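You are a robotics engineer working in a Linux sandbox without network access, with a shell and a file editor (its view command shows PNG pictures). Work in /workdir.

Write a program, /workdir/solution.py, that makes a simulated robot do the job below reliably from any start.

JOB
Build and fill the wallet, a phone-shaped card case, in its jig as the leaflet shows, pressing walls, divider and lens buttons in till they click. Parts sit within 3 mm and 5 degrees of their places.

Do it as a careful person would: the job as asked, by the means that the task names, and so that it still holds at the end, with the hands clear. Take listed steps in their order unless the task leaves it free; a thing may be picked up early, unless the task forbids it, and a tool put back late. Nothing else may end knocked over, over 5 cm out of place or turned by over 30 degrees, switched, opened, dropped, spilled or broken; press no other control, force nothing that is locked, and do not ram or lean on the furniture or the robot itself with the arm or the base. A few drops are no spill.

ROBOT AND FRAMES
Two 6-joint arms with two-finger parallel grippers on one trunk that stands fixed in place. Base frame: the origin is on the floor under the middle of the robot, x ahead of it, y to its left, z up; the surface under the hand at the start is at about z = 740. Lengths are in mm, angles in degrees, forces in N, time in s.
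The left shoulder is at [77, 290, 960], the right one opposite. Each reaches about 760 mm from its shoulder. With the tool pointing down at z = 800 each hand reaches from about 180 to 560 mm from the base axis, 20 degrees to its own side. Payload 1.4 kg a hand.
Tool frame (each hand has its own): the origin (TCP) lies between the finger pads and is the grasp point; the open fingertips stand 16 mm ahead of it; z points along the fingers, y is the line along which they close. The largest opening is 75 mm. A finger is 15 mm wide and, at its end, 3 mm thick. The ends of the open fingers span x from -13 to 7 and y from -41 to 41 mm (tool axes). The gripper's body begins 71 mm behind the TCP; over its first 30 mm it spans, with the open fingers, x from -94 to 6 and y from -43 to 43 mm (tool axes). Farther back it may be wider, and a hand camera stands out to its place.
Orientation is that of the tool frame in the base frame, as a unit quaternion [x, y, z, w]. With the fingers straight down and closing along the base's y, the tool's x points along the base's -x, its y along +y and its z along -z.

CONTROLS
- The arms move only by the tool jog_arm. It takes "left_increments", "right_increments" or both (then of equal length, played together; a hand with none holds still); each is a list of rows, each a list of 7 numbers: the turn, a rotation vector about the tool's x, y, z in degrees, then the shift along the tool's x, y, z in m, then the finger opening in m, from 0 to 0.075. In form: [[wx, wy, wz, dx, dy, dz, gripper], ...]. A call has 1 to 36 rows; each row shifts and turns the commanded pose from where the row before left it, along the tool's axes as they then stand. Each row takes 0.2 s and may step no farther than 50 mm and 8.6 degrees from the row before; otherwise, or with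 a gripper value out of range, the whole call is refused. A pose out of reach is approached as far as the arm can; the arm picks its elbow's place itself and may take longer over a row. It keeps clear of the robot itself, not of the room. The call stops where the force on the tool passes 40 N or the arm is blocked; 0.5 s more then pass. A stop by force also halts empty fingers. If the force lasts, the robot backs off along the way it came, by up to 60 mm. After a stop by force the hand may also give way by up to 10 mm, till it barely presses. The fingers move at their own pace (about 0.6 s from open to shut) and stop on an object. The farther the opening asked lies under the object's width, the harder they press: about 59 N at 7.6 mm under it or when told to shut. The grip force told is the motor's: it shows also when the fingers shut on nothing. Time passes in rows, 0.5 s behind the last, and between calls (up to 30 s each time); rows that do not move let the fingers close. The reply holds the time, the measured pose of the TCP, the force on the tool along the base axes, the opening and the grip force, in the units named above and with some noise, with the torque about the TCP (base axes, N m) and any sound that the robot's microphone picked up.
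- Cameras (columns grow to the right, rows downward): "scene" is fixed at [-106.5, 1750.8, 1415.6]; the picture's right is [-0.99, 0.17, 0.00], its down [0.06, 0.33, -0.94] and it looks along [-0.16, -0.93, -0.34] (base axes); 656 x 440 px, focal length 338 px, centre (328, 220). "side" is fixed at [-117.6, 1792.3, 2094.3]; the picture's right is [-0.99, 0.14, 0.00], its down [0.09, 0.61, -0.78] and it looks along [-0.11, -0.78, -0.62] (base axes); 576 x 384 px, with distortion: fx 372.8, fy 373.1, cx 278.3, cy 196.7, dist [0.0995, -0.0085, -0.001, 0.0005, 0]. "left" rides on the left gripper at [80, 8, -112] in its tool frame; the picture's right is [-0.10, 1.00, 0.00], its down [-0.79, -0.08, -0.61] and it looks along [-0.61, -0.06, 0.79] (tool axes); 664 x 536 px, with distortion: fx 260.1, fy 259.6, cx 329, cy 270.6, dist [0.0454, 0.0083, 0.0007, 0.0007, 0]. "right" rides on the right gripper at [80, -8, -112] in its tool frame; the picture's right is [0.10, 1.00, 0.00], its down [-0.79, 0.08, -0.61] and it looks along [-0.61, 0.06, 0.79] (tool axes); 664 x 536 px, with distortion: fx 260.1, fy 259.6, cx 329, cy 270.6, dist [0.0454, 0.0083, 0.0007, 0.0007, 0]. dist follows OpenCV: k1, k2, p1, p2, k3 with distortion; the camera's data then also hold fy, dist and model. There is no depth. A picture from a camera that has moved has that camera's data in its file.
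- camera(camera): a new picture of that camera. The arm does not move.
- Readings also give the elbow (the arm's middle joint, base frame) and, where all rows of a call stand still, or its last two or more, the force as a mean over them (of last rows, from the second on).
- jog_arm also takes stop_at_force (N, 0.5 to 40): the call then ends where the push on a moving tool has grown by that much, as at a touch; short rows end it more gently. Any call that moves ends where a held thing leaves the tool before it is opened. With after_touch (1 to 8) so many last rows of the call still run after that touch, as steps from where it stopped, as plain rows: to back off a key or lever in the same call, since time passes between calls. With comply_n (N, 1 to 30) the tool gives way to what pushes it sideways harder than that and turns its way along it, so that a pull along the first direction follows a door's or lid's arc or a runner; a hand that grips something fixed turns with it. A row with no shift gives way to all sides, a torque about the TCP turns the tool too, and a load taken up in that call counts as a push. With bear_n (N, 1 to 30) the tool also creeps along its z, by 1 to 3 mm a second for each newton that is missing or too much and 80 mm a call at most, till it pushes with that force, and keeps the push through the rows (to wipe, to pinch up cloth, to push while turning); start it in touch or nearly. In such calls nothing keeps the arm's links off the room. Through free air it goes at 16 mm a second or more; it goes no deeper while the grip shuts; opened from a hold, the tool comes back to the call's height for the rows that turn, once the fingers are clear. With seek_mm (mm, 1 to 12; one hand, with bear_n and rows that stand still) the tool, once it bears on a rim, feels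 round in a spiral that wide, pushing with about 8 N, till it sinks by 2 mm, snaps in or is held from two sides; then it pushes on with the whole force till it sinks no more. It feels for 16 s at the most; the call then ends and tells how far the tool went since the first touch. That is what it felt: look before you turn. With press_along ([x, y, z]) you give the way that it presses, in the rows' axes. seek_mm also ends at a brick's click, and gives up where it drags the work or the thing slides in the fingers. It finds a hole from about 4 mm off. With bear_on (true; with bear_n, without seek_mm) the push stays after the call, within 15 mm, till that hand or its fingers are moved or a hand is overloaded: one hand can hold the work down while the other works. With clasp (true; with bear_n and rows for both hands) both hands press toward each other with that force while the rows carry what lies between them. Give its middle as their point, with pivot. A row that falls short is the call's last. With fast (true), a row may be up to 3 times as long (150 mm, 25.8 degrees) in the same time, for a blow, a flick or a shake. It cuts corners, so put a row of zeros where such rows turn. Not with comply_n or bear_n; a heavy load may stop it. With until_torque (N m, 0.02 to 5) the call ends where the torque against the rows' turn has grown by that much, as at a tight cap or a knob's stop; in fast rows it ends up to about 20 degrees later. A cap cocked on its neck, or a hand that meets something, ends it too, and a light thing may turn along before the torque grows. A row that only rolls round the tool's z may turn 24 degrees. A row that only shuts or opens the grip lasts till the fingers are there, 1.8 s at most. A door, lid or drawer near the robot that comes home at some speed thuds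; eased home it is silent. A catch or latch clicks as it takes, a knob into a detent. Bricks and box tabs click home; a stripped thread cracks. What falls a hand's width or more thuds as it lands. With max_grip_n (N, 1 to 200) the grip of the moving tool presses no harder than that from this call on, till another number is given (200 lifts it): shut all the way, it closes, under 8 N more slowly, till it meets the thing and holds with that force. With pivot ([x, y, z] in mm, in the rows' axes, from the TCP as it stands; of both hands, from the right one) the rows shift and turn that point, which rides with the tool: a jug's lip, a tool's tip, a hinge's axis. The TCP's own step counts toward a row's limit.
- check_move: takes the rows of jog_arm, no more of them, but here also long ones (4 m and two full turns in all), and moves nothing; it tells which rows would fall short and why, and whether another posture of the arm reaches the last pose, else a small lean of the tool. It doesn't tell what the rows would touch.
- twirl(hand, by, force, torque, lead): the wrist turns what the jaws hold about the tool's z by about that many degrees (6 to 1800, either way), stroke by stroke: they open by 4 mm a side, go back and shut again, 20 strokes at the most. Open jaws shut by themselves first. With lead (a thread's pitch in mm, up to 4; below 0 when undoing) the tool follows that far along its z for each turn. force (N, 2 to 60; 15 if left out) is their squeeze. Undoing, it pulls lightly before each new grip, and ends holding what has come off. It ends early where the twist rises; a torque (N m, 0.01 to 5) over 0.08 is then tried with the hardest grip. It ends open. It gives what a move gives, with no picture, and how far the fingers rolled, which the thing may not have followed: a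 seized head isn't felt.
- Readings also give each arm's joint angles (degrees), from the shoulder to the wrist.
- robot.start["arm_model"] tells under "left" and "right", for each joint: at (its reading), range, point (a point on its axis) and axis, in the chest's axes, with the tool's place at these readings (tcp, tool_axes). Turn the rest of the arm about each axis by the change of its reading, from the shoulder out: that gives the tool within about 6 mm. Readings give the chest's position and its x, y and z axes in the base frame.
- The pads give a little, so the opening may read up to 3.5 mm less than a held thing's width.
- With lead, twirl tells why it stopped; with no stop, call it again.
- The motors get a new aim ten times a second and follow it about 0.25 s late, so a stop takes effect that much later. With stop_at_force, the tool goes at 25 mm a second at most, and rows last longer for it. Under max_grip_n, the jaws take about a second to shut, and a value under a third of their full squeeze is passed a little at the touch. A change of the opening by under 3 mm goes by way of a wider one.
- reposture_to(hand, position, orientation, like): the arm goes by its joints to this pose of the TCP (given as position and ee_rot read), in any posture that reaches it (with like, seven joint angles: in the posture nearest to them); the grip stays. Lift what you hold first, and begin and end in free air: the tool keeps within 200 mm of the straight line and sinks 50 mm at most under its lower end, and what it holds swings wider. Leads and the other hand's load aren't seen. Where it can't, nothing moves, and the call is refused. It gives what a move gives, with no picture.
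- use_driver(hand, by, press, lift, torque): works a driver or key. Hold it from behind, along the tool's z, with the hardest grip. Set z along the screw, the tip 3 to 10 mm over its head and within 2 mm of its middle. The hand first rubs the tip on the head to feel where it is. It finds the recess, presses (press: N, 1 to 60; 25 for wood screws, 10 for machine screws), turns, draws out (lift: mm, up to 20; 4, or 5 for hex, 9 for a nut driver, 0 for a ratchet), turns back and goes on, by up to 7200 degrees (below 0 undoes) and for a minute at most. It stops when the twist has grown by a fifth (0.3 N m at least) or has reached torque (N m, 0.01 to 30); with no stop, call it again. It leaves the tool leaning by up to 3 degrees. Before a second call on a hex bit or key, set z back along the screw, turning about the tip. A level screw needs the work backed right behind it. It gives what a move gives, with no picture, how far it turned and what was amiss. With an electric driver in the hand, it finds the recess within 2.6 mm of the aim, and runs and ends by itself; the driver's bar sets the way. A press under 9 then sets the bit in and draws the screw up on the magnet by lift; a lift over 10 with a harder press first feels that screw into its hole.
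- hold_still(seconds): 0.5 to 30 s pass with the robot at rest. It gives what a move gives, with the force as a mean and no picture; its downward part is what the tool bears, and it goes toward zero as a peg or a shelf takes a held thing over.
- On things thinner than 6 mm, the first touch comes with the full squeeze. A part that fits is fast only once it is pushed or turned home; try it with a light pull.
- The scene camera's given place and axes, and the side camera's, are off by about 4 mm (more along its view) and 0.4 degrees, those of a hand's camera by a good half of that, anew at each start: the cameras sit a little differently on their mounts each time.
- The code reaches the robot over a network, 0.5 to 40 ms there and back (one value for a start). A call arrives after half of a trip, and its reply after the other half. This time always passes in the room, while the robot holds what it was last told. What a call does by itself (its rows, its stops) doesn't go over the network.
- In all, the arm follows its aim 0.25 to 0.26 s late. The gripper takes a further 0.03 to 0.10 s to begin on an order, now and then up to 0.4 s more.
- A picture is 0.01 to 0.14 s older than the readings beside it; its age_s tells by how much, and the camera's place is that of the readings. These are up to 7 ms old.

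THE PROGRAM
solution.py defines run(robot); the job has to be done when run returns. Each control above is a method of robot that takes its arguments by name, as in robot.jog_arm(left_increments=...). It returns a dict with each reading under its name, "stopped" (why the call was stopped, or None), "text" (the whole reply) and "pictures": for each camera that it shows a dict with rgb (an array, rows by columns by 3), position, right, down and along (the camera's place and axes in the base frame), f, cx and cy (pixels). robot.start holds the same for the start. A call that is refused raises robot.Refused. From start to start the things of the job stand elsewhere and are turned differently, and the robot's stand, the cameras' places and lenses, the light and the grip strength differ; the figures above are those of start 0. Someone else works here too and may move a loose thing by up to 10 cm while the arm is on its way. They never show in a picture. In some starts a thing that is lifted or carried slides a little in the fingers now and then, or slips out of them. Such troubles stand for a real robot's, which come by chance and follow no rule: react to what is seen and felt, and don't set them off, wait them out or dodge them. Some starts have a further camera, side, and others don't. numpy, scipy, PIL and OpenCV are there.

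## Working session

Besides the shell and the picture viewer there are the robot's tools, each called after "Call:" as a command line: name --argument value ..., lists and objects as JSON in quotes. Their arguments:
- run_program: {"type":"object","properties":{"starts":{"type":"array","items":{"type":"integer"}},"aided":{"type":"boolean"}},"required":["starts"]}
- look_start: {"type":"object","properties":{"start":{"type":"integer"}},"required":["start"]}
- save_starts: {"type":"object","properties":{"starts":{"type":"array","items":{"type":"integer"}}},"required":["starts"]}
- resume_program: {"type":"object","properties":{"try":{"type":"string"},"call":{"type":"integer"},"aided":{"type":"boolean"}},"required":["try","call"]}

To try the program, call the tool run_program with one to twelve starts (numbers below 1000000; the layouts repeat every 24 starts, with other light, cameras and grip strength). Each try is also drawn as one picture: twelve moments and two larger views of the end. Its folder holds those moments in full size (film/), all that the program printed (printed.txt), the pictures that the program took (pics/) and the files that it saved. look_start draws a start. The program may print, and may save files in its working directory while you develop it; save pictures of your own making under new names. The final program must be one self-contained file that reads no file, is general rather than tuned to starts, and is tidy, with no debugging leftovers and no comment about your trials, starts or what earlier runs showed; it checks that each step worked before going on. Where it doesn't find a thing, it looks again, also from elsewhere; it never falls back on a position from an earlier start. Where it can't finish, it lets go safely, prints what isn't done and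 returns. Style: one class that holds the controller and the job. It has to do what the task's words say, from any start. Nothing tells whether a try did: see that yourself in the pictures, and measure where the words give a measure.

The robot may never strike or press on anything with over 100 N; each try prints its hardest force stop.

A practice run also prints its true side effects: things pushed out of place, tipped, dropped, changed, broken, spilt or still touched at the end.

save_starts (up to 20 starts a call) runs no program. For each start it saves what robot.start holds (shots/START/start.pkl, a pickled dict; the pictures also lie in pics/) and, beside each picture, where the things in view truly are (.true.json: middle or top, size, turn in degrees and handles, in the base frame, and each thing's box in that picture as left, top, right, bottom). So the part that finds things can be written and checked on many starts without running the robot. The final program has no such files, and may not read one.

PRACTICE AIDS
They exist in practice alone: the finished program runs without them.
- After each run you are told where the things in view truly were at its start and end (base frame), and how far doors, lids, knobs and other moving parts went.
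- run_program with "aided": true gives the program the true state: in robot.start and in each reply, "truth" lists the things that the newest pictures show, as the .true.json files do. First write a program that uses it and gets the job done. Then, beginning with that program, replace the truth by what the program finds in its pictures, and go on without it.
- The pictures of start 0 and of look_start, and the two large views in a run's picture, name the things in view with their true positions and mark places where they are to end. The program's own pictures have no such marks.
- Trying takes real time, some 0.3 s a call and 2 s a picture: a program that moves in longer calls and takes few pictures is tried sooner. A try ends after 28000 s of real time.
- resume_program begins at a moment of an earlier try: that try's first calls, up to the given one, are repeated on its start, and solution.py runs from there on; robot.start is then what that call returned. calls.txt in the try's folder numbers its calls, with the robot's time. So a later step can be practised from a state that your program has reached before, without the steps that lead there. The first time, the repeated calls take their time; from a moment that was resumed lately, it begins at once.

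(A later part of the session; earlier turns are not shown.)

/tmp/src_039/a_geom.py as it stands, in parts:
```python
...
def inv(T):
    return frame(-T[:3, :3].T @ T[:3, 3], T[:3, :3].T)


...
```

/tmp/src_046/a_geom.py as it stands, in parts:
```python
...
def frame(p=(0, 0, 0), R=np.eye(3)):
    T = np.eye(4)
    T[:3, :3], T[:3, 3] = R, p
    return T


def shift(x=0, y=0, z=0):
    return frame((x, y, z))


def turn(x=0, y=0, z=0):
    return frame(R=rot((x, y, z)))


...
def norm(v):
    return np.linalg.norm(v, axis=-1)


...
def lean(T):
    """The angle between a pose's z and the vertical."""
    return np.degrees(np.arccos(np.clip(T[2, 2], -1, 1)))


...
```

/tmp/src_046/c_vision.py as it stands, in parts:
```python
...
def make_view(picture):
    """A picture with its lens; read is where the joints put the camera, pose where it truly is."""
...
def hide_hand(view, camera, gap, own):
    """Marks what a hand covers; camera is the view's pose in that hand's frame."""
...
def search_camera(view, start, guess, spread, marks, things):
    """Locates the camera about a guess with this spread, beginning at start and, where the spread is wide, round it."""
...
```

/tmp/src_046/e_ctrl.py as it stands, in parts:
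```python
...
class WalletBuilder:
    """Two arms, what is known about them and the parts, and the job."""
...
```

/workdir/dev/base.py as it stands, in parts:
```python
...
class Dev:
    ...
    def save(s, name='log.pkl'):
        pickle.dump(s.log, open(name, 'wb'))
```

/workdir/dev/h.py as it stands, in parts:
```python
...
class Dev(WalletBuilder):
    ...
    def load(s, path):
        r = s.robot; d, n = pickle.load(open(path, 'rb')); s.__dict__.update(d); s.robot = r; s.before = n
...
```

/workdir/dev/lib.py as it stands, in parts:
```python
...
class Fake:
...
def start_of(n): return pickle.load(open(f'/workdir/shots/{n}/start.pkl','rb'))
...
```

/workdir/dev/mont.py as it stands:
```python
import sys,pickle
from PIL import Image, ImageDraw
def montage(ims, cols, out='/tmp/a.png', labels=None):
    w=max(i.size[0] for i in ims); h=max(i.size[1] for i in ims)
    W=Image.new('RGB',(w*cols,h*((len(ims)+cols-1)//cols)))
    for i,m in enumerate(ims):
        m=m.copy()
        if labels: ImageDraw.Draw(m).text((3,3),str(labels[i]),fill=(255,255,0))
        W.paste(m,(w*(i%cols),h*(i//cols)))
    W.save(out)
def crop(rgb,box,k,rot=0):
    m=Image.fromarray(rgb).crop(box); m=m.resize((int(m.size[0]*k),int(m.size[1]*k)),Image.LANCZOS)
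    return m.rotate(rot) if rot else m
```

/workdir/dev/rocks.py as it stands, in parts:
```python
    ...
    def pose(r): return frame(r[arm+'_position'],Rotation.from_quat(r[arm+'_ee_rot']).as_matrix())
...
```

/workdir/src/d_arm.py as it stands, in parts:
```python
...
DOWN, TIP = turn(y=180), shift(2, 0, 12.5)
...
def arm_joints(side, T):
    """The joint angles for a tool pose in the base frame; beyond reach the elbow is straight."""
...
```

Call:
run_program --starts '[98,99,101,102,103,104,106,113,114,115]'

```text
start 98: the program ran to its end; ended at 788 s after 285 calls; force stops 0; side effects: wl insert is still touched; picture: runs/046_start98/film.png
truly, at the start (base frame, mm): sim pocket insert middle [609.0, -95.0, 759.0], turned 0.0 degrees; red sim card middle [437.0, -40.0, 756.0], turned -90.0 degrees; green sim card middle [437.0, -95.0, 756.0], turned -90.0 degrees; orange eject pin middle [437.0, -153.0, 757.0], turned -90.0 degrees; yellow travel card middle [433.0, -345.0, 756.0], turned -90.0 degrees; purple travel card middle [513.0, -345.0, 756.0], turned -90.0 degrees; blue wallet cover middle [605.0, -298.0, 761.0], turned -90.0 degrees; long wall strip middle [435.0, 91.0, 758.0], turned 76.0 degrees; long wall strip middle [494.0, 242.0, 750.0], turned 51.0 degrees; white end wall middle [579.0, 146.0, 755.0], turned -179.0 degrees; grey end wall middle [353.0, -80.0, 744.0], turned 45.0 degrees; divider strip middle [659.0, -165.0, 749.0], turned -180.0 degrees; black lens button middle [481.0, -147.0, 755.0], turned -99.0 degrees; black lens button middle [607.0, 33.0, 754.0], turned 171.0 degrees; slotted wallet back middle [525.0, -95.0, 751.0], turned -90.0 degrees; wallet parts board middle [525.0, -95.0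, 748.0], turned -90.0 degrees
truly, at the end (base frame, mm): sim pocket insert middle [265.0, -339.0, 942.0], turned 1.0 degrees; red sim card middle [437.0, -40.0, 756.0], turned -90.0 degrees; green sim card middle [437.0, -95.0, 756.0], turned -90.0 degrees; orange eject pin middle [437.0, -153.0, 757.0], turned -90.0 degrees; yellow travel card middle [433.0, -345.0, 756.0], turned -90.0 degrees; purple travel card middle [513.0, -345.0, 756.0], turned -90.0 degrees; blue wallet cover middle [605.0, -298.0, 761.0], turned -90.0 degrees; long wall strip middle [435.0, 91.0, 758.0], turned 76.0 degrees; long wall strip middle [489.0, 245.0, 748.0], turned 50.0 degrees; white end wall middle [579.0, 146.0, 755.0], turned -179.0 degrees; grey end wall middle [353.0, -80.0, 744.0], turned 45.0 degrees; divider strip middle [659.0, -165.0, 749.0], turned -180.0 degrees; black lens button middle [372.0, 6.0, 745.0], turned -69.0 degrees; black lens button middle [607.0, 33.0, 754.0], turned 172.0 degrees; wallet parts board middle [525.0, -95.0, 748.0], turned -90.0 degrees; slotted wallet back middle [525.0, -95.0, 751.0], turned -90.0 degrees
Not done: insert, red sim, green sim, eject pin, divider, far long wall, near long wall, grey end wall, white end wall, yellow card, purple card, cover, far lens, near lens

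start 99: the program ran to its end; ended at 1220 s after 699 calls; force stops 0; side effects: none; picture: runs/046_start99/film.png
truly, at the start (base frame, mm): sim pocket insert middle [459.0, -45.0, 759.0], turned 0.0 degrees; red sim card middle [287.0, 10.0, 756.0], turned -90.0 degrees; green sim card middle [287.0, -45.0, 756.0], turned -90.0 degrees; orange eject pin middle [287.0, -103.0, 757.0], turned -90.0 degrees; yellow travel card middle [283.0, -295.0, 756.0], turned -90.0 degrees; purple travel card middle [363.0, -295.0, 756.0], turned -90.0 degrees; blue wallet cover middle [455.0, -248.0, 761.0], turned -90.0 degrees; long wall strip middle [229.0, 49.0, 751.0], turned -175.0 degrees; long wall strip middle [407.0, 278.0, 751.0], turned -54.0 degrees; white end wall middle [465.0, 30.0, 753.0], turned -130.0 degrees; grey end wall middle [229.0, -92.0, 748.0], turned -51.0 degrees; divider strip middle [479.0, 261.0, 753.0], turned 159.0 degrees; black lens button middle [217.0, -207.0, 745.0], turned 160.0 degrees; black lens button middle [347.0, -410.0, 745.0], turned -74.0 degrees; slotted wallet back middle [375.0, -45.0, 751.0], turned -90.0 degrees; wallet parts board middle [375.0, -45.0, 748.0], turned -90.0 degrees
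truly, at the end (base frame, mm): sim pocket insert middle [375.0, -100.0, 754.0], turned -90.0 degrees; red sim card middle [391.0, -98.0, 756.0], turned -90.0 degrees; green sim card middle [373.0, -98.0, 756.0], turned -89.0 degrees; yellow travel card middle [374.0, -28.0, 754.0], turned -90.0 degrees; purple travel card middle [376.0, -28.0, 755.0], turned -90.0 degrees; blue wallet cover middle [375.0, -46.0, 765.0], turned -90.0 degrees; long wall strip middle [409.0, -46.0, 756.0], turned -90.0 degrees; long wall strip middle [340.0, -46.0, 756.0], turned -90.0 degrees; white end wall middle [375.0, -113.0, 756.0], turned -90.0 degrees; grey end wall middle [375.0, 22.0, 756.0], turned -90.0 degrees; divider strip middle [375.0, -77.0, 755.0], turned 90.0 degrees; black lens button middle [362.0, -102.0, 771.0], turned -156.0 degrees; black lens button middle [386.0, -102.0, 771.0], turned 151.0 degrees; wallet parts board middle [375.0, -45.0, 748.0], turned -90.0 degrees; slotted wallet back middle [375.0, -46.0, 751.0], turned -90.0 degrees
The wallet is built and filled.

start 101: the program ran to its end; ended at 1107 s after 568 calls; force stops 0; side effects: none; picture: runs/046_start101/film.png
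truly, at the start (base frame, mm): sim pocket insert middle [459.0, -45.0, 759.0], turned 0.0 degrees; red sim card middle [287.0, 10.0, 756.0], turned -90.0 degrees; green sim card middle [287.0, -45.0, 756.0], turned -90.0 degrees; orange eject pin middle [287.0, -103.0, 757.0], turned -90.0 degrees; yellow travel card middle [283.0, -295.0, 756.0], turned -90.0 degrees; purple travel card middle [363.0, -295.0, 756.0], turned -90.0 degrees; blue wallet cover middle [455.0, -248.0, 761.0], turned -90.0 degrees; long wall strip middle [219.0, 239.0, 750.0], turned -5.0 degrees; long wall strip middle [394.0, 115.0, 757.0], turned -135.0 degrees; white end wall middle [356.0, -53.0, 758.0], turned -85.0 degrees; grey end wall middle [345.0, 245.0, 754.0], turned 138.0 degrees; divider strip middle [204.0, -23.0, 744.0], turned 80.0 degrees; black lens button middle [313.0, 88.0, 754.0], turned 151.0 degrees; black lens button middle [308.0, 49.0, 754.0], turned 68.0 degrees; slotted wallet back middle [375.0, -45.0, 751.0], turned -90.0 degrees; wallet parts board middle [375.0, -45.0, 748.0], turned -90.0 degrees
truly, at the end (base frame, mm): sim pocket insert middle [374.0, -99.0, 754.0], turned -90.0 degrees; yellow travel card middle [375.0, -28.0, 754.0], turned -91.0 degrees; purple travel card middle [375.0, -28.0, 755.0], turned -91.0 degrees; blue wallet cover middle [374.0, -46.0, 765.0], turned -90.0 degrees; long wall strip middle [340.0, -45.0, 756.0], turned -90.0 degrees; long wall strip middle [409.0, -45.0, 756.0], turned 90.0 degrees; white end wall middle [375.0, -113.0, 756.0], turned -90.0 degrees; grey end wall middle [374.0, 22.0, 756.0], turned -90.0 degrees; black lens button middle [386.0, -102.0, 771.0], turned 137.0 degrees; black lens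 button middle [362.0, -102.0, 771.0], turned 52.0 degrees; wallet parts board middle [375.0, -45.0, 748.0], turned -90.0 degrees; slotted wallet back middle [375.0, -45.0, 751.0], turned -90.0 degrees
The wallet is built and filled.

start 102: the program ran to its end; ended at 1322 s after 751 calls; force stops 0; side effects: none; picture: runs/046_start102/film.png
truly, at the start (base frame, mm): sim pocket insert middle [509.0, 105.0, 759.0], turned 0.0 degrees; red sim card middle [337.0, 160.0, 756.0], turned -90.0 degrees; green sim card middle [337.0, 105.0, 756.0], turned -90.0 degrees; orange eject pin middle [337.0, 47.0, 757.0], turned -90.0 degrees; yellow travel card middle [333.0, -145.0, 756.0], turned -90.0 degrees; purple travel card middle [413.0, -145.0, 756.0], turned -90.0 degrees; blue wallet cover middle [505.0, -98.0, 761.0], turned -90.0 degrees; long wall strip middle [469.0, 138.0, 754.0], turned 97.0 degrees; long wall strip middle [330.0, 423.0, 751.0], turned -132.0 degrees; white end wall middle [548.0, 333.0, 752.0], turned -138.0 degrees; grey end wall middle [437.0, 342.0, 757.0], turned 179.0 degrees; divider strip middle [533.0, 407.0, 753.0], turned 83.0 degrees; black lens button middle [279.0, -260.0, 745.0], turned 1.0 degrees; black lens button middle [277.0, 130.0, 745.0], turned -110.0 degrees; slotted wallet back middle [425.0, 105.0, 751.0], turned -90.0 degrees; wallet parts board middle [425.0, 105.0, 748.0], turned -90.0 degrees
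truly, at the end (base frame, mm): sim pocket insert middle [425.0, 51.0, 754.0], turned -90.0 degrees; yellow travel card middle [425.0, 121.0, 754.0], turned -90.0 degrees; blue wallet cover middle [424.0, 105.0, 765.0], turned -90.0 degrees; long wall strip middle [390.0, 105.0, 756.0], turned 90.0 degrees; long wall strip middle [459.0, 105.0, 756.0], turned 91.0 degrees; white end wall middle [425.0, 38.0, 756.0], turned -90.0 degrees; grey end wall middle [425.0, 172.0, 756.0], turned -90.0 degrees; black lens button middle [436.0, 49.0, 771.0], turned 2.0 degrees; black lens button middle [412.0, 49.0, 771.0], turned 71.0 degrees; slotted wallet back middle [425.0, 105.0, 751.0], turned -90.0 degrees; wallet parts board middle [425.0, 105.0, 748.0], turned -90.0 degrees
The wallet is built and filled.

start 103: the program ran to its end; ended at 1341 s after 734 calls; force stops 0; side effects: none; picture: runs/046_start103/film.png
truly, at the start (base frame, mm): sim pocket insert middle [559.0, -45.0, 759.0], turned 0.0 degrees; red sim card middle [387.0, 10.0, 756.0], turned -90.0 degrees; green sim card middle [387.0, -45.0, 756.0], turned -90.0 degrees; orange eject pin middle [387.0, -102.0, 757.0], turned -90.0 degrees; yellow travel card middle [383.0, -295.0, 756.0], turned -90.0 degrees; purple travel card middle [463.0, -295.0, 756.0], turned -90.0 degrees; blue wallet cover middle [555.0, -248.0, 761.0], turned -90.0 degrees; long wall strip middle [487.0, 46.0, 756.0], turned -170.0 degrees; long wall strip middle [363.0, 57.0, 753.0], turned -170.0 degrees; white end wall middle [533.0, 245.0, 753.0], turned 94.0 degrees; grey end wall middle [468.0, 156.0, 757.0], turned -118.0 degrees; divider strip middle [443.0, 261.0, 753.0], turned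 -90.0 degrees; black lens button middle [637.0, -338.0, 745.0], turned -137.0 degrees; black lens button middle [398.0, 101.0, 754.0], turned 147.0 degrees; slotted wallet back middle [475.0, -45.0, 751.0], turned -90.0 degrees; wallet parts board middle [475.0, -45.0, 748.0], turned -90.0 degrees
truly, at the end (base frame, mm): sim pocket insert middle [475.0, -98.0, 754.0], turned -90.0 degrees; red sim card middle [491.0, -96.0, 756.0], turned -90.0 degrees; green sim card middle [472.0, -96.0, 756.0], turned -90.0 degrees; yellow travel card middle [474.0, -28.0, 754.0], turned -91.0 degrees; purple travel card middle [475.0, -27.0, 755.0], turned -91.0 degrees; blue wallet cover middle [474.0, -45.0, 765.0], turned -90.0 degrees; long wall strip middle [440.0, -45.0, 756.0], turned 90.0 degrees; long wall strip middle [509.0, -45.0, 756.0], turned -90.0 degrees; white end wall middle [475.0, -112.0, 756.0], turned -90.0 degrees; grey end wall middle [475.0, 23.0, 756.0], turned -90.0 degrees; divider strip middle [475.0, -76.0, 755.0], turned -90.0 degrees; black lens button middle [486.0, -101.0, 771.0], turned -107.0 degrees; black lens button middle [462.0, -101.0, 771.0], turned 117.0 degrees; wallet parts board middle [475.0, -45.0, 748.0], turned -90.0 degrees; slotted wallet back middle [475.0, -45.0, 751.0], turned -90.0 degrees
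The wallet is built and filled.

start 104: the program ran to its end; ended at 1589 s after 805 calls; force stops 0; side effects: none; picture: runs/046_start104/film.png
truly, at the start (base frame, mm): sim pocket insert middle [609.0, 55.0, 759.0], turned 0.0 degrees; red sim card middle [437.0, 110.0, 756.0], turned -90.0 degrees; green sim card middle [437.0, 55.0, 756.0], turned -90.0 degrees; orange eject pin middle [437.0, -2.0, 757.0], turned -90.0 degrees; yellow travel card middle [433.0, -195.0, 756.0], turned -90.0 degrees; purple travel card middle [513.0, -195.0, 756.0], turned -90.0 degrees; blue wallet cover middle [605.0, -148.0, 761.0], turned -90.0 degrees; long wall strip middle [663.0, 96.0, 745.0], turned 88.0 degrees; long wall strip middle [550.0, 187.0, 755.0], turned -97.0 degrees; white end wall middle [347.0, 41.0, 744.0], turned 27.0 degrees; grey end wall middle [590.0, 336.0, 755.0], turned -47.0 degrees; divider strip middle [390.0, 174.0, 750.0], turned 116.0 degrees; black lens button middle [393.0, -83.0, 748.0], turned 134.0 degrees; black lens button middle [453.0, 204.0, 754.0], turned 92.0 degrees; slotted wallet back middle [525.0, 55.0, 751.0], turned -90.0 degrees; wallet parts board middle [525.0, 55.0, 748.0], turned -90.0 degrees
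truly, at the end (base frame, mm): sim pocket insert middle [525.0, 2.0, 754.0], turned -90.0 degrees; yellow travel card middle [525.0, 74.0, 754.0], turned 90.0 degrees; purple travel card middle [525.0, 72.0, 755.0], turned -90.0 degrees; blue wallet cover middle [525.0, 55.0, 765.0], turned -90.0 degrees; long wall strip middle [559.0, 55.0, 756.0], turned 90.0 degrees; long wall strip middle [491.0, 55.0, 756.0], turned 90.0 degrees; white end wall middle [525.0, -12.0, 756.0], turned -90.0 degrees; grey end wall middle [525.0, 123.0, 756.0], turned -90.0 degrees; black lens button middle [513.0, -1.0, 771.0], turned -58.0 degrees; black lens button middle [537.0, -1.0, 771.0], turned 77.0 degrees; slotted wallet back middle [525.0, 55.0, 751.0], turned -90.0 degrees
The wallet is built and filled.

start 106: the program ran to its end; ended at 1106 s after 592 calls; force stops 0; side effects: none; picture: runs/046_start106/film.png
truly, at the start (base frame, mm): sim pocket insert middle [509.0, 105.0, 759.0], turned 0.0 degrees; red sim card middle [337.0, 160.0, 756.0], turned -90.0 degrees; green sim card middle [337.0, 105.0, 756.0], turned -90.0 degrees; orange eject pin middle [337.0, 47.0, 757.0], turned -90.0 degrees; yellow travel card middle [333.0, -145.0, 756.0], turned -90.0 degrees; purple travel card middle [413.0, -145.0, 756.0], turned -90.0 degrees; blue wallet cover middle [505.0, -98.0, 761.0], turned -90.0 degrees; long wall strip middle [312.0, 424.0, 751.0], turned 152.0 degrees; long wall strip middle [530.0, 409.0, 752.0], turned -84.0 degrees; white end wall middle [413.0, 359.0, 753.0], turned -16.0 degrees; grey end wall middle [258.0, 307.0, 744.0], turned -74.0 degrees; divider strip middle [331.0, 225.0, 753.0], turned -141.0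 degrees; black lens button middle [518.0, 226.0, 754.0], turned 110.0 degrees; black lens button middle [345.0, 6.0, 754.0], turned 66.0 degrees; slotted wallet back middle [425.0, 105.0, 751.0], turned -90.0 degrees; wallet parts board middle [425.0, 105.0, 748.0], turned -90.0 degrees
truly, at the end (base frame, mm): sim pocket insert middle [425.0, 51.0, 754.0], turned -90.0 degrees; red sim card middle [441.0, 52.0, 756.0], turned -91.0 degrees; green sim card middle [423.0, 52.0, 756.0], turned -90.0 degrees; yellow travel card middle [424.0, 123.0, 754.0], turned -91.0 degrees; purple travel card middle [425.0, 122.0, 755.0], turned -90.0 degrees; blue wallet cover middle [424.0, 106.0, 765.0], turned -90.0 degrees; long wall strip middle [391.0, 106.0, 756.0], turned 90.0 degrees; long wall strip middle [459.0, 105.0, 756.0], turned -90.0 degrees; white end wall middle [425.0, 38.0, 756.0], turned -90.0 degrees; grey end wall middle [425.0, 173.0, 756.0], turned -91.0 degrees; divider strip middle [425.0, 74.0, 755.0], turned -90.0 degrees; black lens button middle [436.0, 50.0, 771.0], turned 94.0 degrees; black lens button middle [412.0, 50.0, 771.0], turned -117.0 degrees; slotted wallet back middle [425.0, 105.0, 751.0], turned -90.0 degrees; wallet parts board middle [425.0, 105.0, 748.0], turned -90.0 degrees
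The wallet is built and filled.

start 113: the program ran to its end; ended at 3120 s after 2155 calls; force stops 0; side effects: none; picture: runs/046_start113/film.png
truly, at the start (base frame, mm): sim pocket insert middle [509.0, -95.0, 759.0], turned 0.0 degrees; red sim card middle [337.0, -40.0, 756.0], turned -90.0 degrees; green sim card middle [337.0, -95.0, 756.0], turned -90.0 degrees; orange eject pin middle [337.0, -153.0, 757.0], turned -90.0 degrees; yellow travel card middle [333.0, -345.0, 756.0], turned -90.0 degrees; purple travel card middle [413.0, -345.0, 756.0], turned -90.0 degrees; blue wallet cover middle [505.0, -298.0, 761.0], turned -90.0 degrees; long wall strip middle [282.0, 133.0, 745.0], turned 101.0 degrees; long wall strip middle [433.0, -145.0, 759.0], turned -109.0 degrees; white end wall middle [290.0, -183.0, 749.0], turned 180.0 degrees; grey end wall middle [337.0, 102.0, 758.0], turned -8.0 degrees; divider strip middle [388.0, 4.0, 753.0], turned -93.0 degrees; black lens button middle [257.0, -393.0, 745.0], turned -158.0 degrees; black lens button middle [379.0, -183.0, 758.0], turned 36.0 degrees; slotted wallet back middle [425.0, -95.0, 751.0], turned -90.0 degrees; wallet parts board middle [425.0, -95.0, 748.0], turned -90.0 degrees
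truly, at the end (base frame, mm): sim pocket insert middle [425.0, -148.0, 754.0], turned -90.0 degrees; red sim card middle [442.0, -147.0, 756.0], turned -90.0 degrees; green sim card middle [423.0, -147.0, 756.0], turned -89.0 degrees; orange eject pin middle [405.0, -148.0, 757.0], turned -89.0 degrees; yellow travel card middle [333.0, -345.0, 756.0], turned -90.0 degrees; purple travel card middle [413.0, -345.0, 756.0], turned -90.0 degrees; blue wallet cover middle [505.0, -298.0, 761.0], turned -90.0 degrees; long wall strip middle [459.0, -94.0, 756.0], turned 90.0 degrees; long wall strip middle [390.0, -95.0, 756.0], turned -90.0 degrees; white end wall middle [345.0, -206.0, 754.0], turned -120.0 degrees; grey end wall middle [424.0, -27.0, 756.0], turned -90.0 degrees; divider strip middle [425.0, -126.0, 755.0], turned -90.0 degrees; black lens button middle [257.0, -393.0, 745.0], turned -158.0 degrees; black lens button middle [379.0, -182.0, 758.0], turned 36.0 degrees; wallet parts board middle [425.0, -95.0, 748.0], turned -90.0 degrees; slotted wallet back middle [425.0, -95.0, 751.0], turned -90.0 degrees
Not done: white end wall, yellow card, purple card, cover, far lens, near lens

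start 114: the program ran to its end; ended at 1725 s after 886 calls; force stops 0; side effects: none; picture: runs/046_start114/film.png
truly, at the start (base frame, mm): sim pocket insert middle [459.0, -45.0, 759.0], turned 0.0 degrees; red sim card middle [287.0, 10.0, 756.0], turned -90.0 degrees; green sim card middle [287.0, -45.0, 756.0], turned -90.0 degrees; orange eject pin middle [287.0, -103.0, 757.0], turned -90.0 degrees; yellow travel card middle [283.0, -295.0, 756.0], turned -90.0 degrees; purple travel card middle [363.0, -295.0, 756.0], turned -90.0 degrees; blue wallet cover middle [455.0, -248.0, 761.0], turned -90.0 degrees; long wall strip middle [197.0, 17.0, 745.0], turned 81.0 degrees; long wall strip middle [344.0, 183.0, 758.0], turned -46.0 degrees; white end wall middle [385.0, -96.0, 758.0], turned 73.0 degrees; grey end wall middle [255.0, 153.0, 754.0], turned -32.0 degrees; divider strip middle [324.0, 62.0, 753.0], turned -176.0 degrees; black lens button middle [319.0, -68.0, 754.0], turned -101.0 degrees; black lens button middle [382.0, 114.0, 754.0], turned 157.0 degrees; slotted wallet back middle [375.0, -45.0, 751.0], turned -90.0 degrees; wallet parts board middle [375.0, -45.0, 748.0], turned -90.0 degrees
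truly, at the end (base frame, mm): sim pocket insert middle [375.0, -99.0, 754.0], turned -90.0 degrees; purple travel card middle [375.0, -27.0, 755.0], turned -90.0 degrees; blue wallet cover middle [375.0, -45.0, 765.0], turned -90.0 degrees; long wall strip middle [341.0, -45.0, 756.0], turned -90.0 degrees; white end wall middle [375.0, -112.0, 756.0], turned -90.0 degrees; grey end wall middle [375.0, 22.0, 756.0], turned -90.0 degrees; black lens button middle [387.0, -101.0, 771.0], turned 64.0 degrees; black lens button middle [363.0, -101.0, 771.0], turned 124.0 degrees; wallet parts board middle [375.0, -45.0, 748.0], turned -90.0 degrees; slotted wallet back middle [375.0, -45.0, 751.0], turned -90.0 degrees; wallet leaflet middle [652.0, -161.0, 873.0], turned -88.0 degrees
The wallet is built and filled.

start 115: the program ran to its end; ended at 1634 s after 826 calls; force stops 0; side effects: none; picture: runs/046_start115/film.png
truly, at the start (base frame, mm): sim pocket insert middle [509.0, 55.0, 759.0], turned 0.0 degrees; red sim card middle [337.0, 110.0, 756.0], turned -90.0 degrees; green sim card middle [337.0, 55.0, 756.0], turned -90.0 degrees; orange eject pin middle [337.0, -3.0, 757.0], turned -90.0 degrees; yellow travel card middle [333.0, -195.0, 756.0], turned -90.0 degrees; purple travel card middle [413.0, -195.0, 756.0], turned -90.0 degrees; blue wallet cover middle [505.0, -148.0, 761.0], turned -90.0 degrees; long wall strip middle [541.0, 325.0, 753.0], turned -109.0 degrees; long wall strip middle [426.0, 283.0, 754.0], turned -89.0 degrees; white end wall middle [522.0, 152.0, 753.0], turned 135.0 degrees; grey end wall middle [324.0, 356.0, 753.0], turned 150.0 degrees; divider strip middle [278.0, 106.0, 744.0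], turned -2.0 degrees; black lens button middle [346.0, 152.0, 754.0], turned -178.0 degrees; black lens button middle [274.0, -70.0, 745.0], turned 91.0 degrees; slotted wallet back middle [425.0, 55.0, 751.0], turned -90.0 degrees; wallet parts board middle [425.0, 55.0, 748.0], turned -90.0 degrees
truly, at the end (base frame, mm): sim pocket insert middle [424.0, 1.0, 754.0], turned -91.0 degrees; yellow travel card middle [425.0, 72.0, 754.0], turned -90.0 degrees; purple travel card middle [424.0, 71.0, 755.0], turned -90.0 degrees; blue wallet cover middle [424.0, 54.0, 765.0], turned -90.0 degrees; long wall strip middle [459.0, 55.0, 756.0], turned -90.0 degrees; long wall strip middle [390.0, 55.0, 756.0], turned 90.0 degrees; white end wall middle [425.0, -13.0, 756.0], turned -90.0 degrees; grey end wall middle [425.0, 122.0, 756.0], turned -90.0 degrees; black lens button middle [412.0, -2.0, 771.0], turned -16.0 degrees; black lens button middle [436.0, -2.0, 771.0], turned -74.0 degrees; slotted wallet back middle [425.0, 55.0, 751.0], turned -90.0 degrees; wallet parts board middle [425.0, 55.0, 748.0], turned -90.0 degrees
The wallet is built and filled.
```

View /workdir/runs/046_start98/film.png

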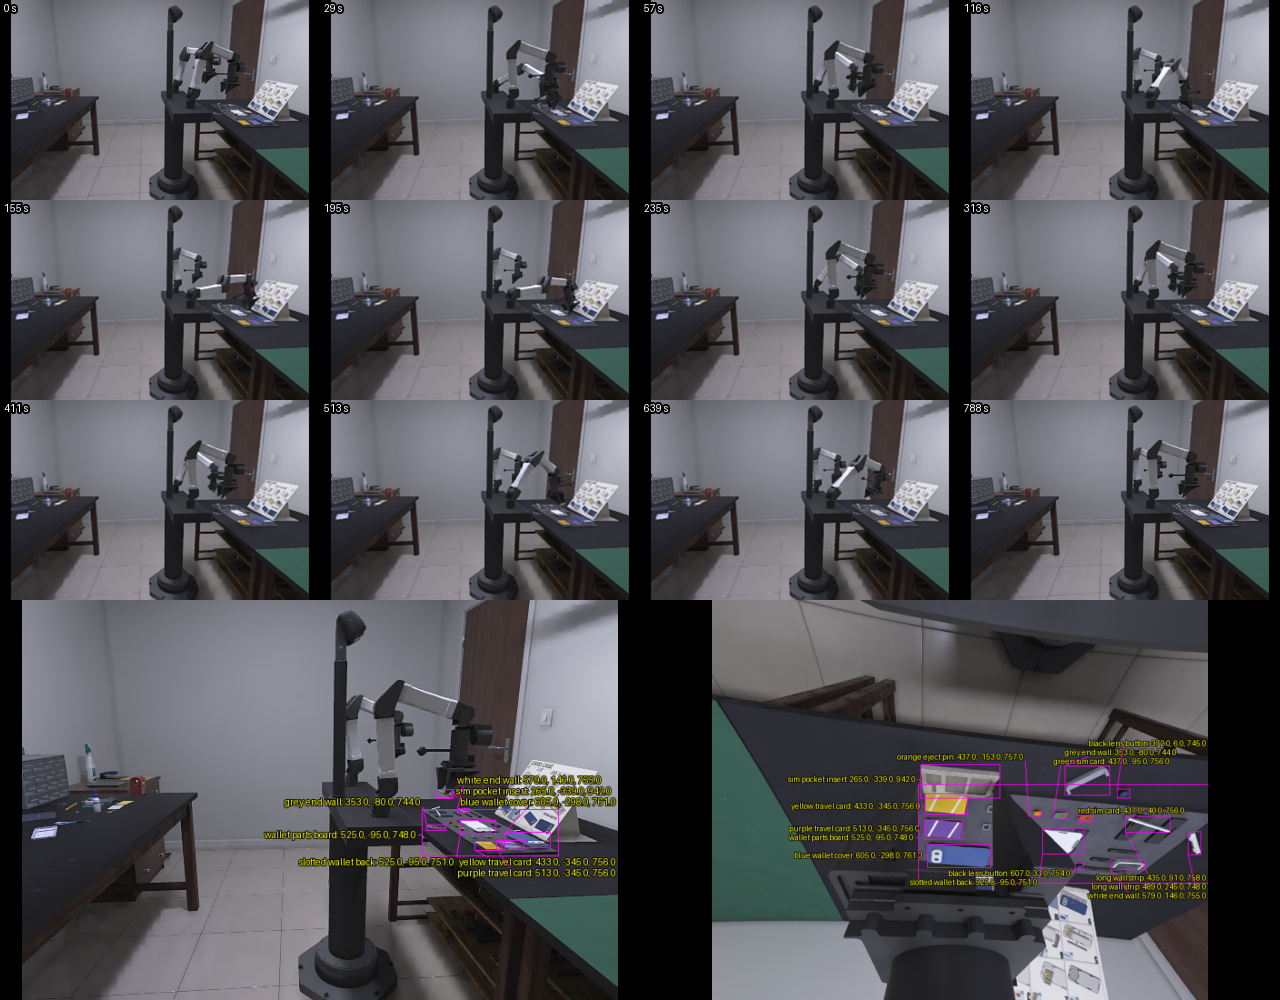

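```bash
cd /workdir; awk '{printf "%s%s:%d ", $1, substr($4,1,1), $2}' runs/046_start98/calls.txt | fold -w 200; ls runs/046_start98/pics/*.png | xargs -n1 basename | sed 's/.png//; s/_left/L/; s/_right/R/' | sort -n | tr '\n' ' '
```

```text
1r:0 2j:3 3r:3 4j:6 5c:6 6j:13 7j:17 8c:17 9j:23 10j:29 11c:29 12j:30 13c:30 14j:36 15j:40 16c:40 17j:41 18c:41 19j:46 20c:46 21j:51 22j:56 23c:56 24j:59 25c:59 26j:65 27j:69 28c:69 29j:75 30c:75 31j:
78 32c:78 33j:80 34c:80 35j:83 36c:83 37j:115 38c:115 39j:119 40c:119 41j:128 42c:128 43j:130 44c:130 45j:131 46c:131 47j:133 48j:134 49j:135 50c:135 51j:139 52c:139 53j:140 54j:142 55c:142 56j:143 57
j:144 58j:145 59j:147 60j:155 61j:156 62c:156 63j:158 64c:158 65j:161 66j:162 67j:164 68j:166 69j:167 70j:169 71j:170 72j:172 73j:173 74j:175 75j:176 76j:178 77j:179 78j:181 79j:182 80j:184 81j:185 82
j:187 83j:188 84j:190 85j:191 86j:193 87j:195 88j:196 89c:196 90j:198 91j:200 92j:205 93c:205 94j:212 95c:212 96j:215 97c:215 98j:222 99c:222 100j:227 101j:232 102c:232 103j:234 104c:234 105j:241 106j
:245 107c:245 108j:251 109c:251 110j:254 111c:254 112j:256 113c:256 114j:258 115c:259 116j:276 117c:276 118j:279 119c:279 120j:289 121c:289 122j:292 123c:292 124j:301 125c:301 126j:307 127j:312 128c:3
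12 129j:314 130c:314 131j:321 132j:325 133c:325 134j:331 135c:331 136j:334 137c:334 138j:336 139c:336 140j:338 141c:338 142j:356 143c:356 144j:359 145c:359 146j:386 147j:390 148c:390 149j:396 150j:401
 151c:401 152j:405 153j:410 154c:410 155j:413 156c:413 157j:419 158j:423 159c:423 160j:429 161c:429 162j:432 163c:432 164j:434 165c:434 166j:437 167c:437 168j:452 169c:452 170j:455 171c:455 172j:458 1
73c:458 174j:466 175c:466 176j:468 177c:468 178j:477 179c:477 180j:481 181j:486 182c:486 183j:489 184c:489 185j:495 186j:499 187c:499 188j:505 189c:505 190j:508 191c:508 192j:510 193c:510 194j:513 195
c:513 196j:529 197c:529 198j:532 199c:532 200j:540 201c:540 202j:543 203c:543 204j:550 205c:550 206j:556 207j:562 208c:562 209j:564 210c:564 211j:570 212j:574 213c:574 214j:580 215c:580 216j:583 217c:
583 218j:585 219c:585 220j:588 221c:588 222j:603 223c:603 224j:606 225c:606 226j:625 227j:628 228c:628 229j:634 230j:638 231c:638 232j:643 233j:648 234c:648 235j:651 236c:651 237j:657 238j:661 239c:66
1 240j:667 241c:667 242j:670 243c:670 244j:672 245c:672 246j:675 247c:675 248j:688 249c:688 250j:696 251j:698 252c:698 253j:704 254c:704 255j:715 256c:715 257j:717 258c:717 259j:726 260c:726 261j:730 
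262j:736 263c:736 264j:738 265c:738 266j:744 267j:748 268c:748 269j:754 270c:754 271j:757 272c:757 273j:759 274c:759 275j:762 276c:762 277j:775 278c:775 279j:778 280c:778 281j:780 282c:780 283j:784 28
4c:784 285j:788 000L 000R 000_scene 000_side 006L 010R 015L 017L 021R 024R 026R 031L 033L 037R 040R 042R 045R 047R 050R 052R 055R 057R 059R 064R 066R 069R 078R 080R 109R 114R 116R 118R 121R 124L 127L 130R 133R 135R 137R 139R 142R 144R 146R 149R 151R 155L 157L 160R 163R 165R 167R 169R 172R 174R 178L 181R 185L 187L 190R 192R 195R 197R 199R 201R 203R 206R 208R 210R 212R 216L 218L 221R 223R 225R 227R 230R 232R 234R 237R 239R 241R 244L 246L 250R 252R 254R 256R 258R 261R 263R 266L 270R 273L 275L 278R 280R 282R 285R 287R 289R 292R 294R 297R 299R 301R 304L 306L 309R 312R 314R 316R 318R 320R 322R 324R 326R 
```

```bash
cd /workdir; cat > dev/sheet.py <<'EOF'
import sys,glob,os
from PIL import Image,ImageDraw
run=sys.argv[1]; crop=tuple(map(int,os.environ.get('CROP','0,0,664,536').split(','))); W=int(os.environ.get('W',400)); N=int(os.environ.get('N',4))
fs={int(os.path.basename(f).split('_')[0]):f for f in glob.glob(f'/workdir/runs/{run}/pics/*.png')}
ks=[]
for a in sys.argv[2:]:
    p=a.split('-'); ks+=[k for k in sorted(fs) if int(p[0])<=k<=int(p[-1])]
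H=W*(crop[3]-crop[1])//(crop[2]-crop[0])
im=Image.new('RGB',(W*N,H*((len(ks)+N-1)//N)))
for i,k in enumerate(ks):
    t=Image.open(fs[k]).convert('RGB').crop(crop).resize((W,H),Image.LANCZOS).point(lambda v:255*(v/255)**.75)
    ImageDraw.Draw(t).text((3,3),os.path.basename(fs[k])[:-4],fill=(255,255,0)); im.paste(t,(W*(i%N),H*(i//N)))
im.save(os.environ.get('OUT','/tmp/a.png'))
EOF
CROP=130,60,530,400 python3 dev/sheet.py 046_start98 69-130; ls runs/046_start113/pics/*.png | xargs -n1 basename | sed 's/.png//; s/_left/L/; s/_right/R/' | sort -n | wc -l
```

```text
634
```

View /tmp/a.png

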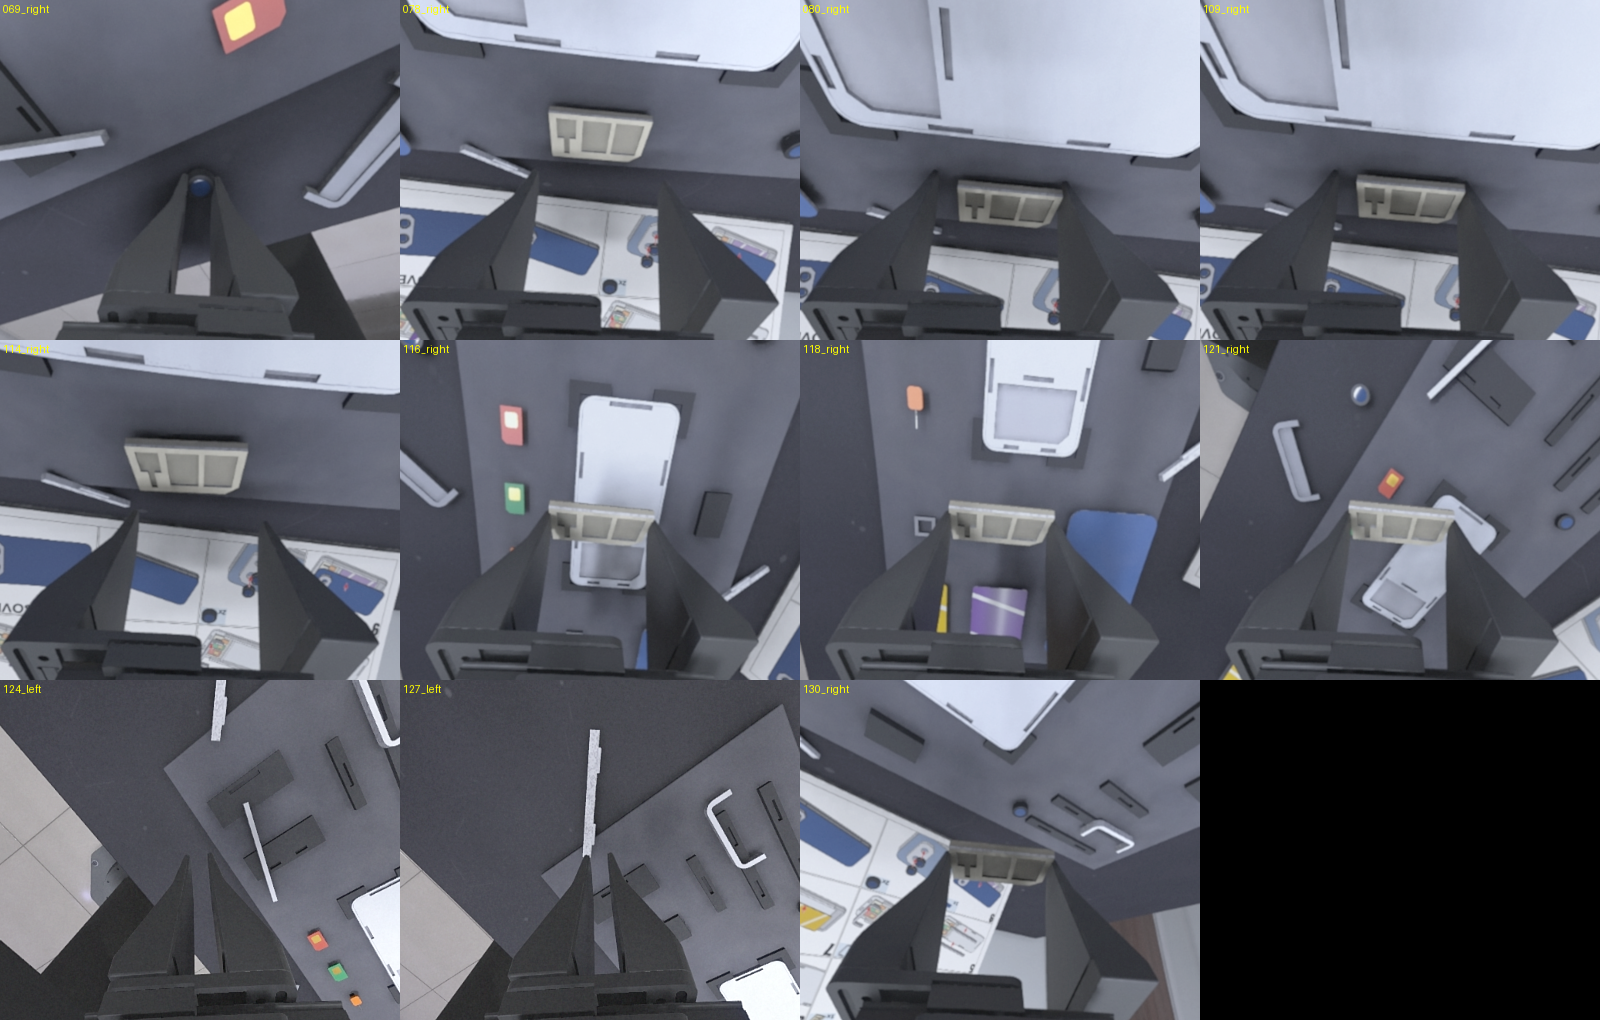

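```bash
cd /workdir; cat > dev/poses.py <<'EOF'
import sys
exec(open('/workdir/dev/lib.py').read())
def pic_view(run,k):
    f=glob.glob(f'/workdir/runs/{run}/pics/{k:03d}_*.png')[0]; d=json.load(open(f[:-3]+'json')); d['rgb']=np.array(Image.open(f).convert('RGB'))
    v=make_view(d); v.name=f.split('_')[-1][:-4]; return v
def pic_nums(run): return sorted(int(os.path.basename(f).split('_')[0]) for f in glob.glob(f'/workdir/runs/{run}/pics/*.png') if not os.path.basename(f).startswith('000'))
W0=WalletBuilder(Fake(start_of(0)))
def mount_of(run,name):
    return W0.arms[name=='right'].given_mount
def read_tool(run,v): return v.read@inv(mount_of(run,v.name))
def located(run,k,B,things=None,spread=(12.,12,12,3,3,3)):
    v=pic_view(run,k); g=inv(shift(*B,0)@turn(z=-90))@v.read; v.pose=g
    hide_hand(v,mount_of(run,v.name),40,True)
    th=things or [W0.board,W0.back]
    f=search_camera(v,g,g,np.diag(spread)**2,th,th); return f
if __name__=='__main__':
    run=sys.argv[1]; B=tuple(map(float,sys.argv[2].split(',')))
    for k in pic_nums(run):
        if int(sys.argv[3])<=k<=int(sys.argv[4]):
            v=pic_view(run,k); T=read_tool(run,v); q=arm_joints(1 if v.name=='left' else -1,T); s=''
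            if len(sys.argv)>5:
                f=located(run,k,B); P=f.pose@inv(mount_of(run,v.name)); s='true tip %s %.2f'%((P@TIP)[:3,3].round(1),f.trust)
            print(k,v.name[0],'tip',(inv(shift(*B,0)@turn(z=-90))@T@TIP)[:3,3].round(1),'lean %.0f'%lean(T@DOWN),'q',q.round(1),s)
EOF
python3 dev/poses.py 046_start98 525,-95 60 120 1
```

```text
64 r tip [ 46.  -42.5 782.6] lean 4 q [ 26.8  44.1  -3.1 -45.2  -0.9  93.4] true tip [ 54.2 -42.7 781.6] 0.79
66 r tip [-112.5 -156.   767. ] lean 3 q [ 51.7  44.6  -0.2 -47.    0.   98.7] true tip [ -99.6 -152.3  763.7] 0.84
69 r tip [-117.8 -151.9  762.6] lean 4 q [ 51.6  45.4  -0.4 -48.9   0.1  98.6] true tip [-103.7 -147.6  758.4] 0.85
78 r tip [ -3.1  79.3 780.4] lean 24 q [ 21.8  74.4 -60.7 -36.   -7.9 -20.3] true tip [ -0.9  84.  794.8] 0.89
80 r tip [ -1.3  76.8 759.8] lean 22 q [ 21.7  78.9 -65.5 -33.9  -7.9 -20.4] true tip [ 10.   64.6 759.2] 0.52
109 r tip [ -3.1  80.6 760.8] lean 23 q [ 21.8  78.2 -64.  -35.8  -8.3 -20.6] true tip [  6.5  71.7 756.9] 0.84
114 r tip [ -4.9  82.  766.1] lean 30 q [ 23.   65.3 -37.4 -56.  -11.7 -20.2] true tip [ -6.9  94.7 784.6] 0.22
116 r tip [-13.2 -16.7 839.3] lean 16 q [  15.9   46.1  -16.1  -36.2   14.3 -106.4] true tip [ -9.2 -19.1 837.4] 0.75
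118 r tip [115.5 -20.9 837.7] lean 15 q [ -0.   42.4  -9.7 -34.5  14.7 -90.2] true tip [116.4 -22.5 838.4] 0.72
```

Call:
save_starts --starts '[98,113]'

```text
shots/98: start.pkl, pics/000_scene.true.json, pics/000_right.true.json, pics/000_left.true.json, pics/000_side.true.json
shots/113: start.pkl, pics/000_scene.true.json, pics/000_right.true.json, pics/000_left.true.json, pics/000_side.true.json
```

```bash
cd /workdir; cat > /tmp/t.py <<'EOF'
exec(open('/workdir/dev/poses.py').read().split("if __name__")[0])
run='046_start113'
W0=WalletBuilder(Fake(start_of(113)))
prev=None; out=[]
for k in pic_nums(run):
    f=glob.glob(f'/workdir/runs/{run}/pics/{k:03d}_*.json')[0]; d=json.load(open(f)); name=f.split('_')[-1][:-5]
    read=frame(d['position'],np.array([d['right'],d['down'],d['along']]).T); T=inv(shift(425,-95,0)@turn(z=-90))@read@inv(W0.arms[name=='right'].given_mount)@TIP
    if T[2,3]<775:
        p=T[:3,3]
        if prev is None or norm(p[:2]-prev[:2])>12: out.append('%d%s(%d,%d)'%(k,name[0],p[0],p[1]))
        prev=p
print(' '.join(out))
EOF
sleep 8; python3 /tmp/t.py
```

```text
57r(50,3) 66r(5,-165) 68r(-4,-158) 78r(-1,83) 90r(52,0) 158r(-54,-86) 179r(53,16) 192r(0,-88) 215r(54,-1) 261r(54,-88) 278r(47,-18) 301r(-102,-39) 319r(27,2) 341r(-230,-143) 363r(-2,35) 373r(3,-165) 391r(0,-31) 444r(-200,-92) 464r(-74,3) 475r(84,-146) 514r(72,-76) 544r(78,3) 722r(107,-78) 753r(110,-90) 770r(77,3) 959r(109,-84) 1015r(77,-1) 1209r(112,-84) 1254r(74,-1) 1462r(111,-84) 1505r(74,-1) 1722r(114,-87) 1770r(76,5) 1957r(112,-85) 2003r(75,4) 2197r(119,-85)
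```

```bash
cd /workdir; ls runs/046_start113/pics/*.png | xargs -n1 basename | sed 's/.png//; s/_left/L/; s/_right/R/' | sort -n | awk '$1+0>=470 && $1+0<=800' | tr '\n' ' '; CROP=182,110,482,350 W=320 N=5 python3 dev/sheet.py 046_start113 470-575
```

```text
470R 473R 475R 477R 480R 485R 487R 489R 491R 494R 499R 504R 506R 508R 510R 512R 514R 516R 520R 524L 525R 527R 529R 531R 536R 538R 542R 544R 549R 556R 559R 561R 564R 572R 574R 581R 589R 592R 594R 598R 604L 605R 610R 612R 616R 623R 625R 631R 635R 637R 643R 650R 652R 657R 661L 662R 665R 668R 670R 672R 674R 678R 682R 684R 687R 695R 697R 700R 707R 709R 716R 720R 722R 728R 731L 733L 735L 738R 740R 742R 745R 747R 749R 751R 753R 755R 759R 763L 764R 766R 768R 770R 782R 786R 788R 791R 793R 
```

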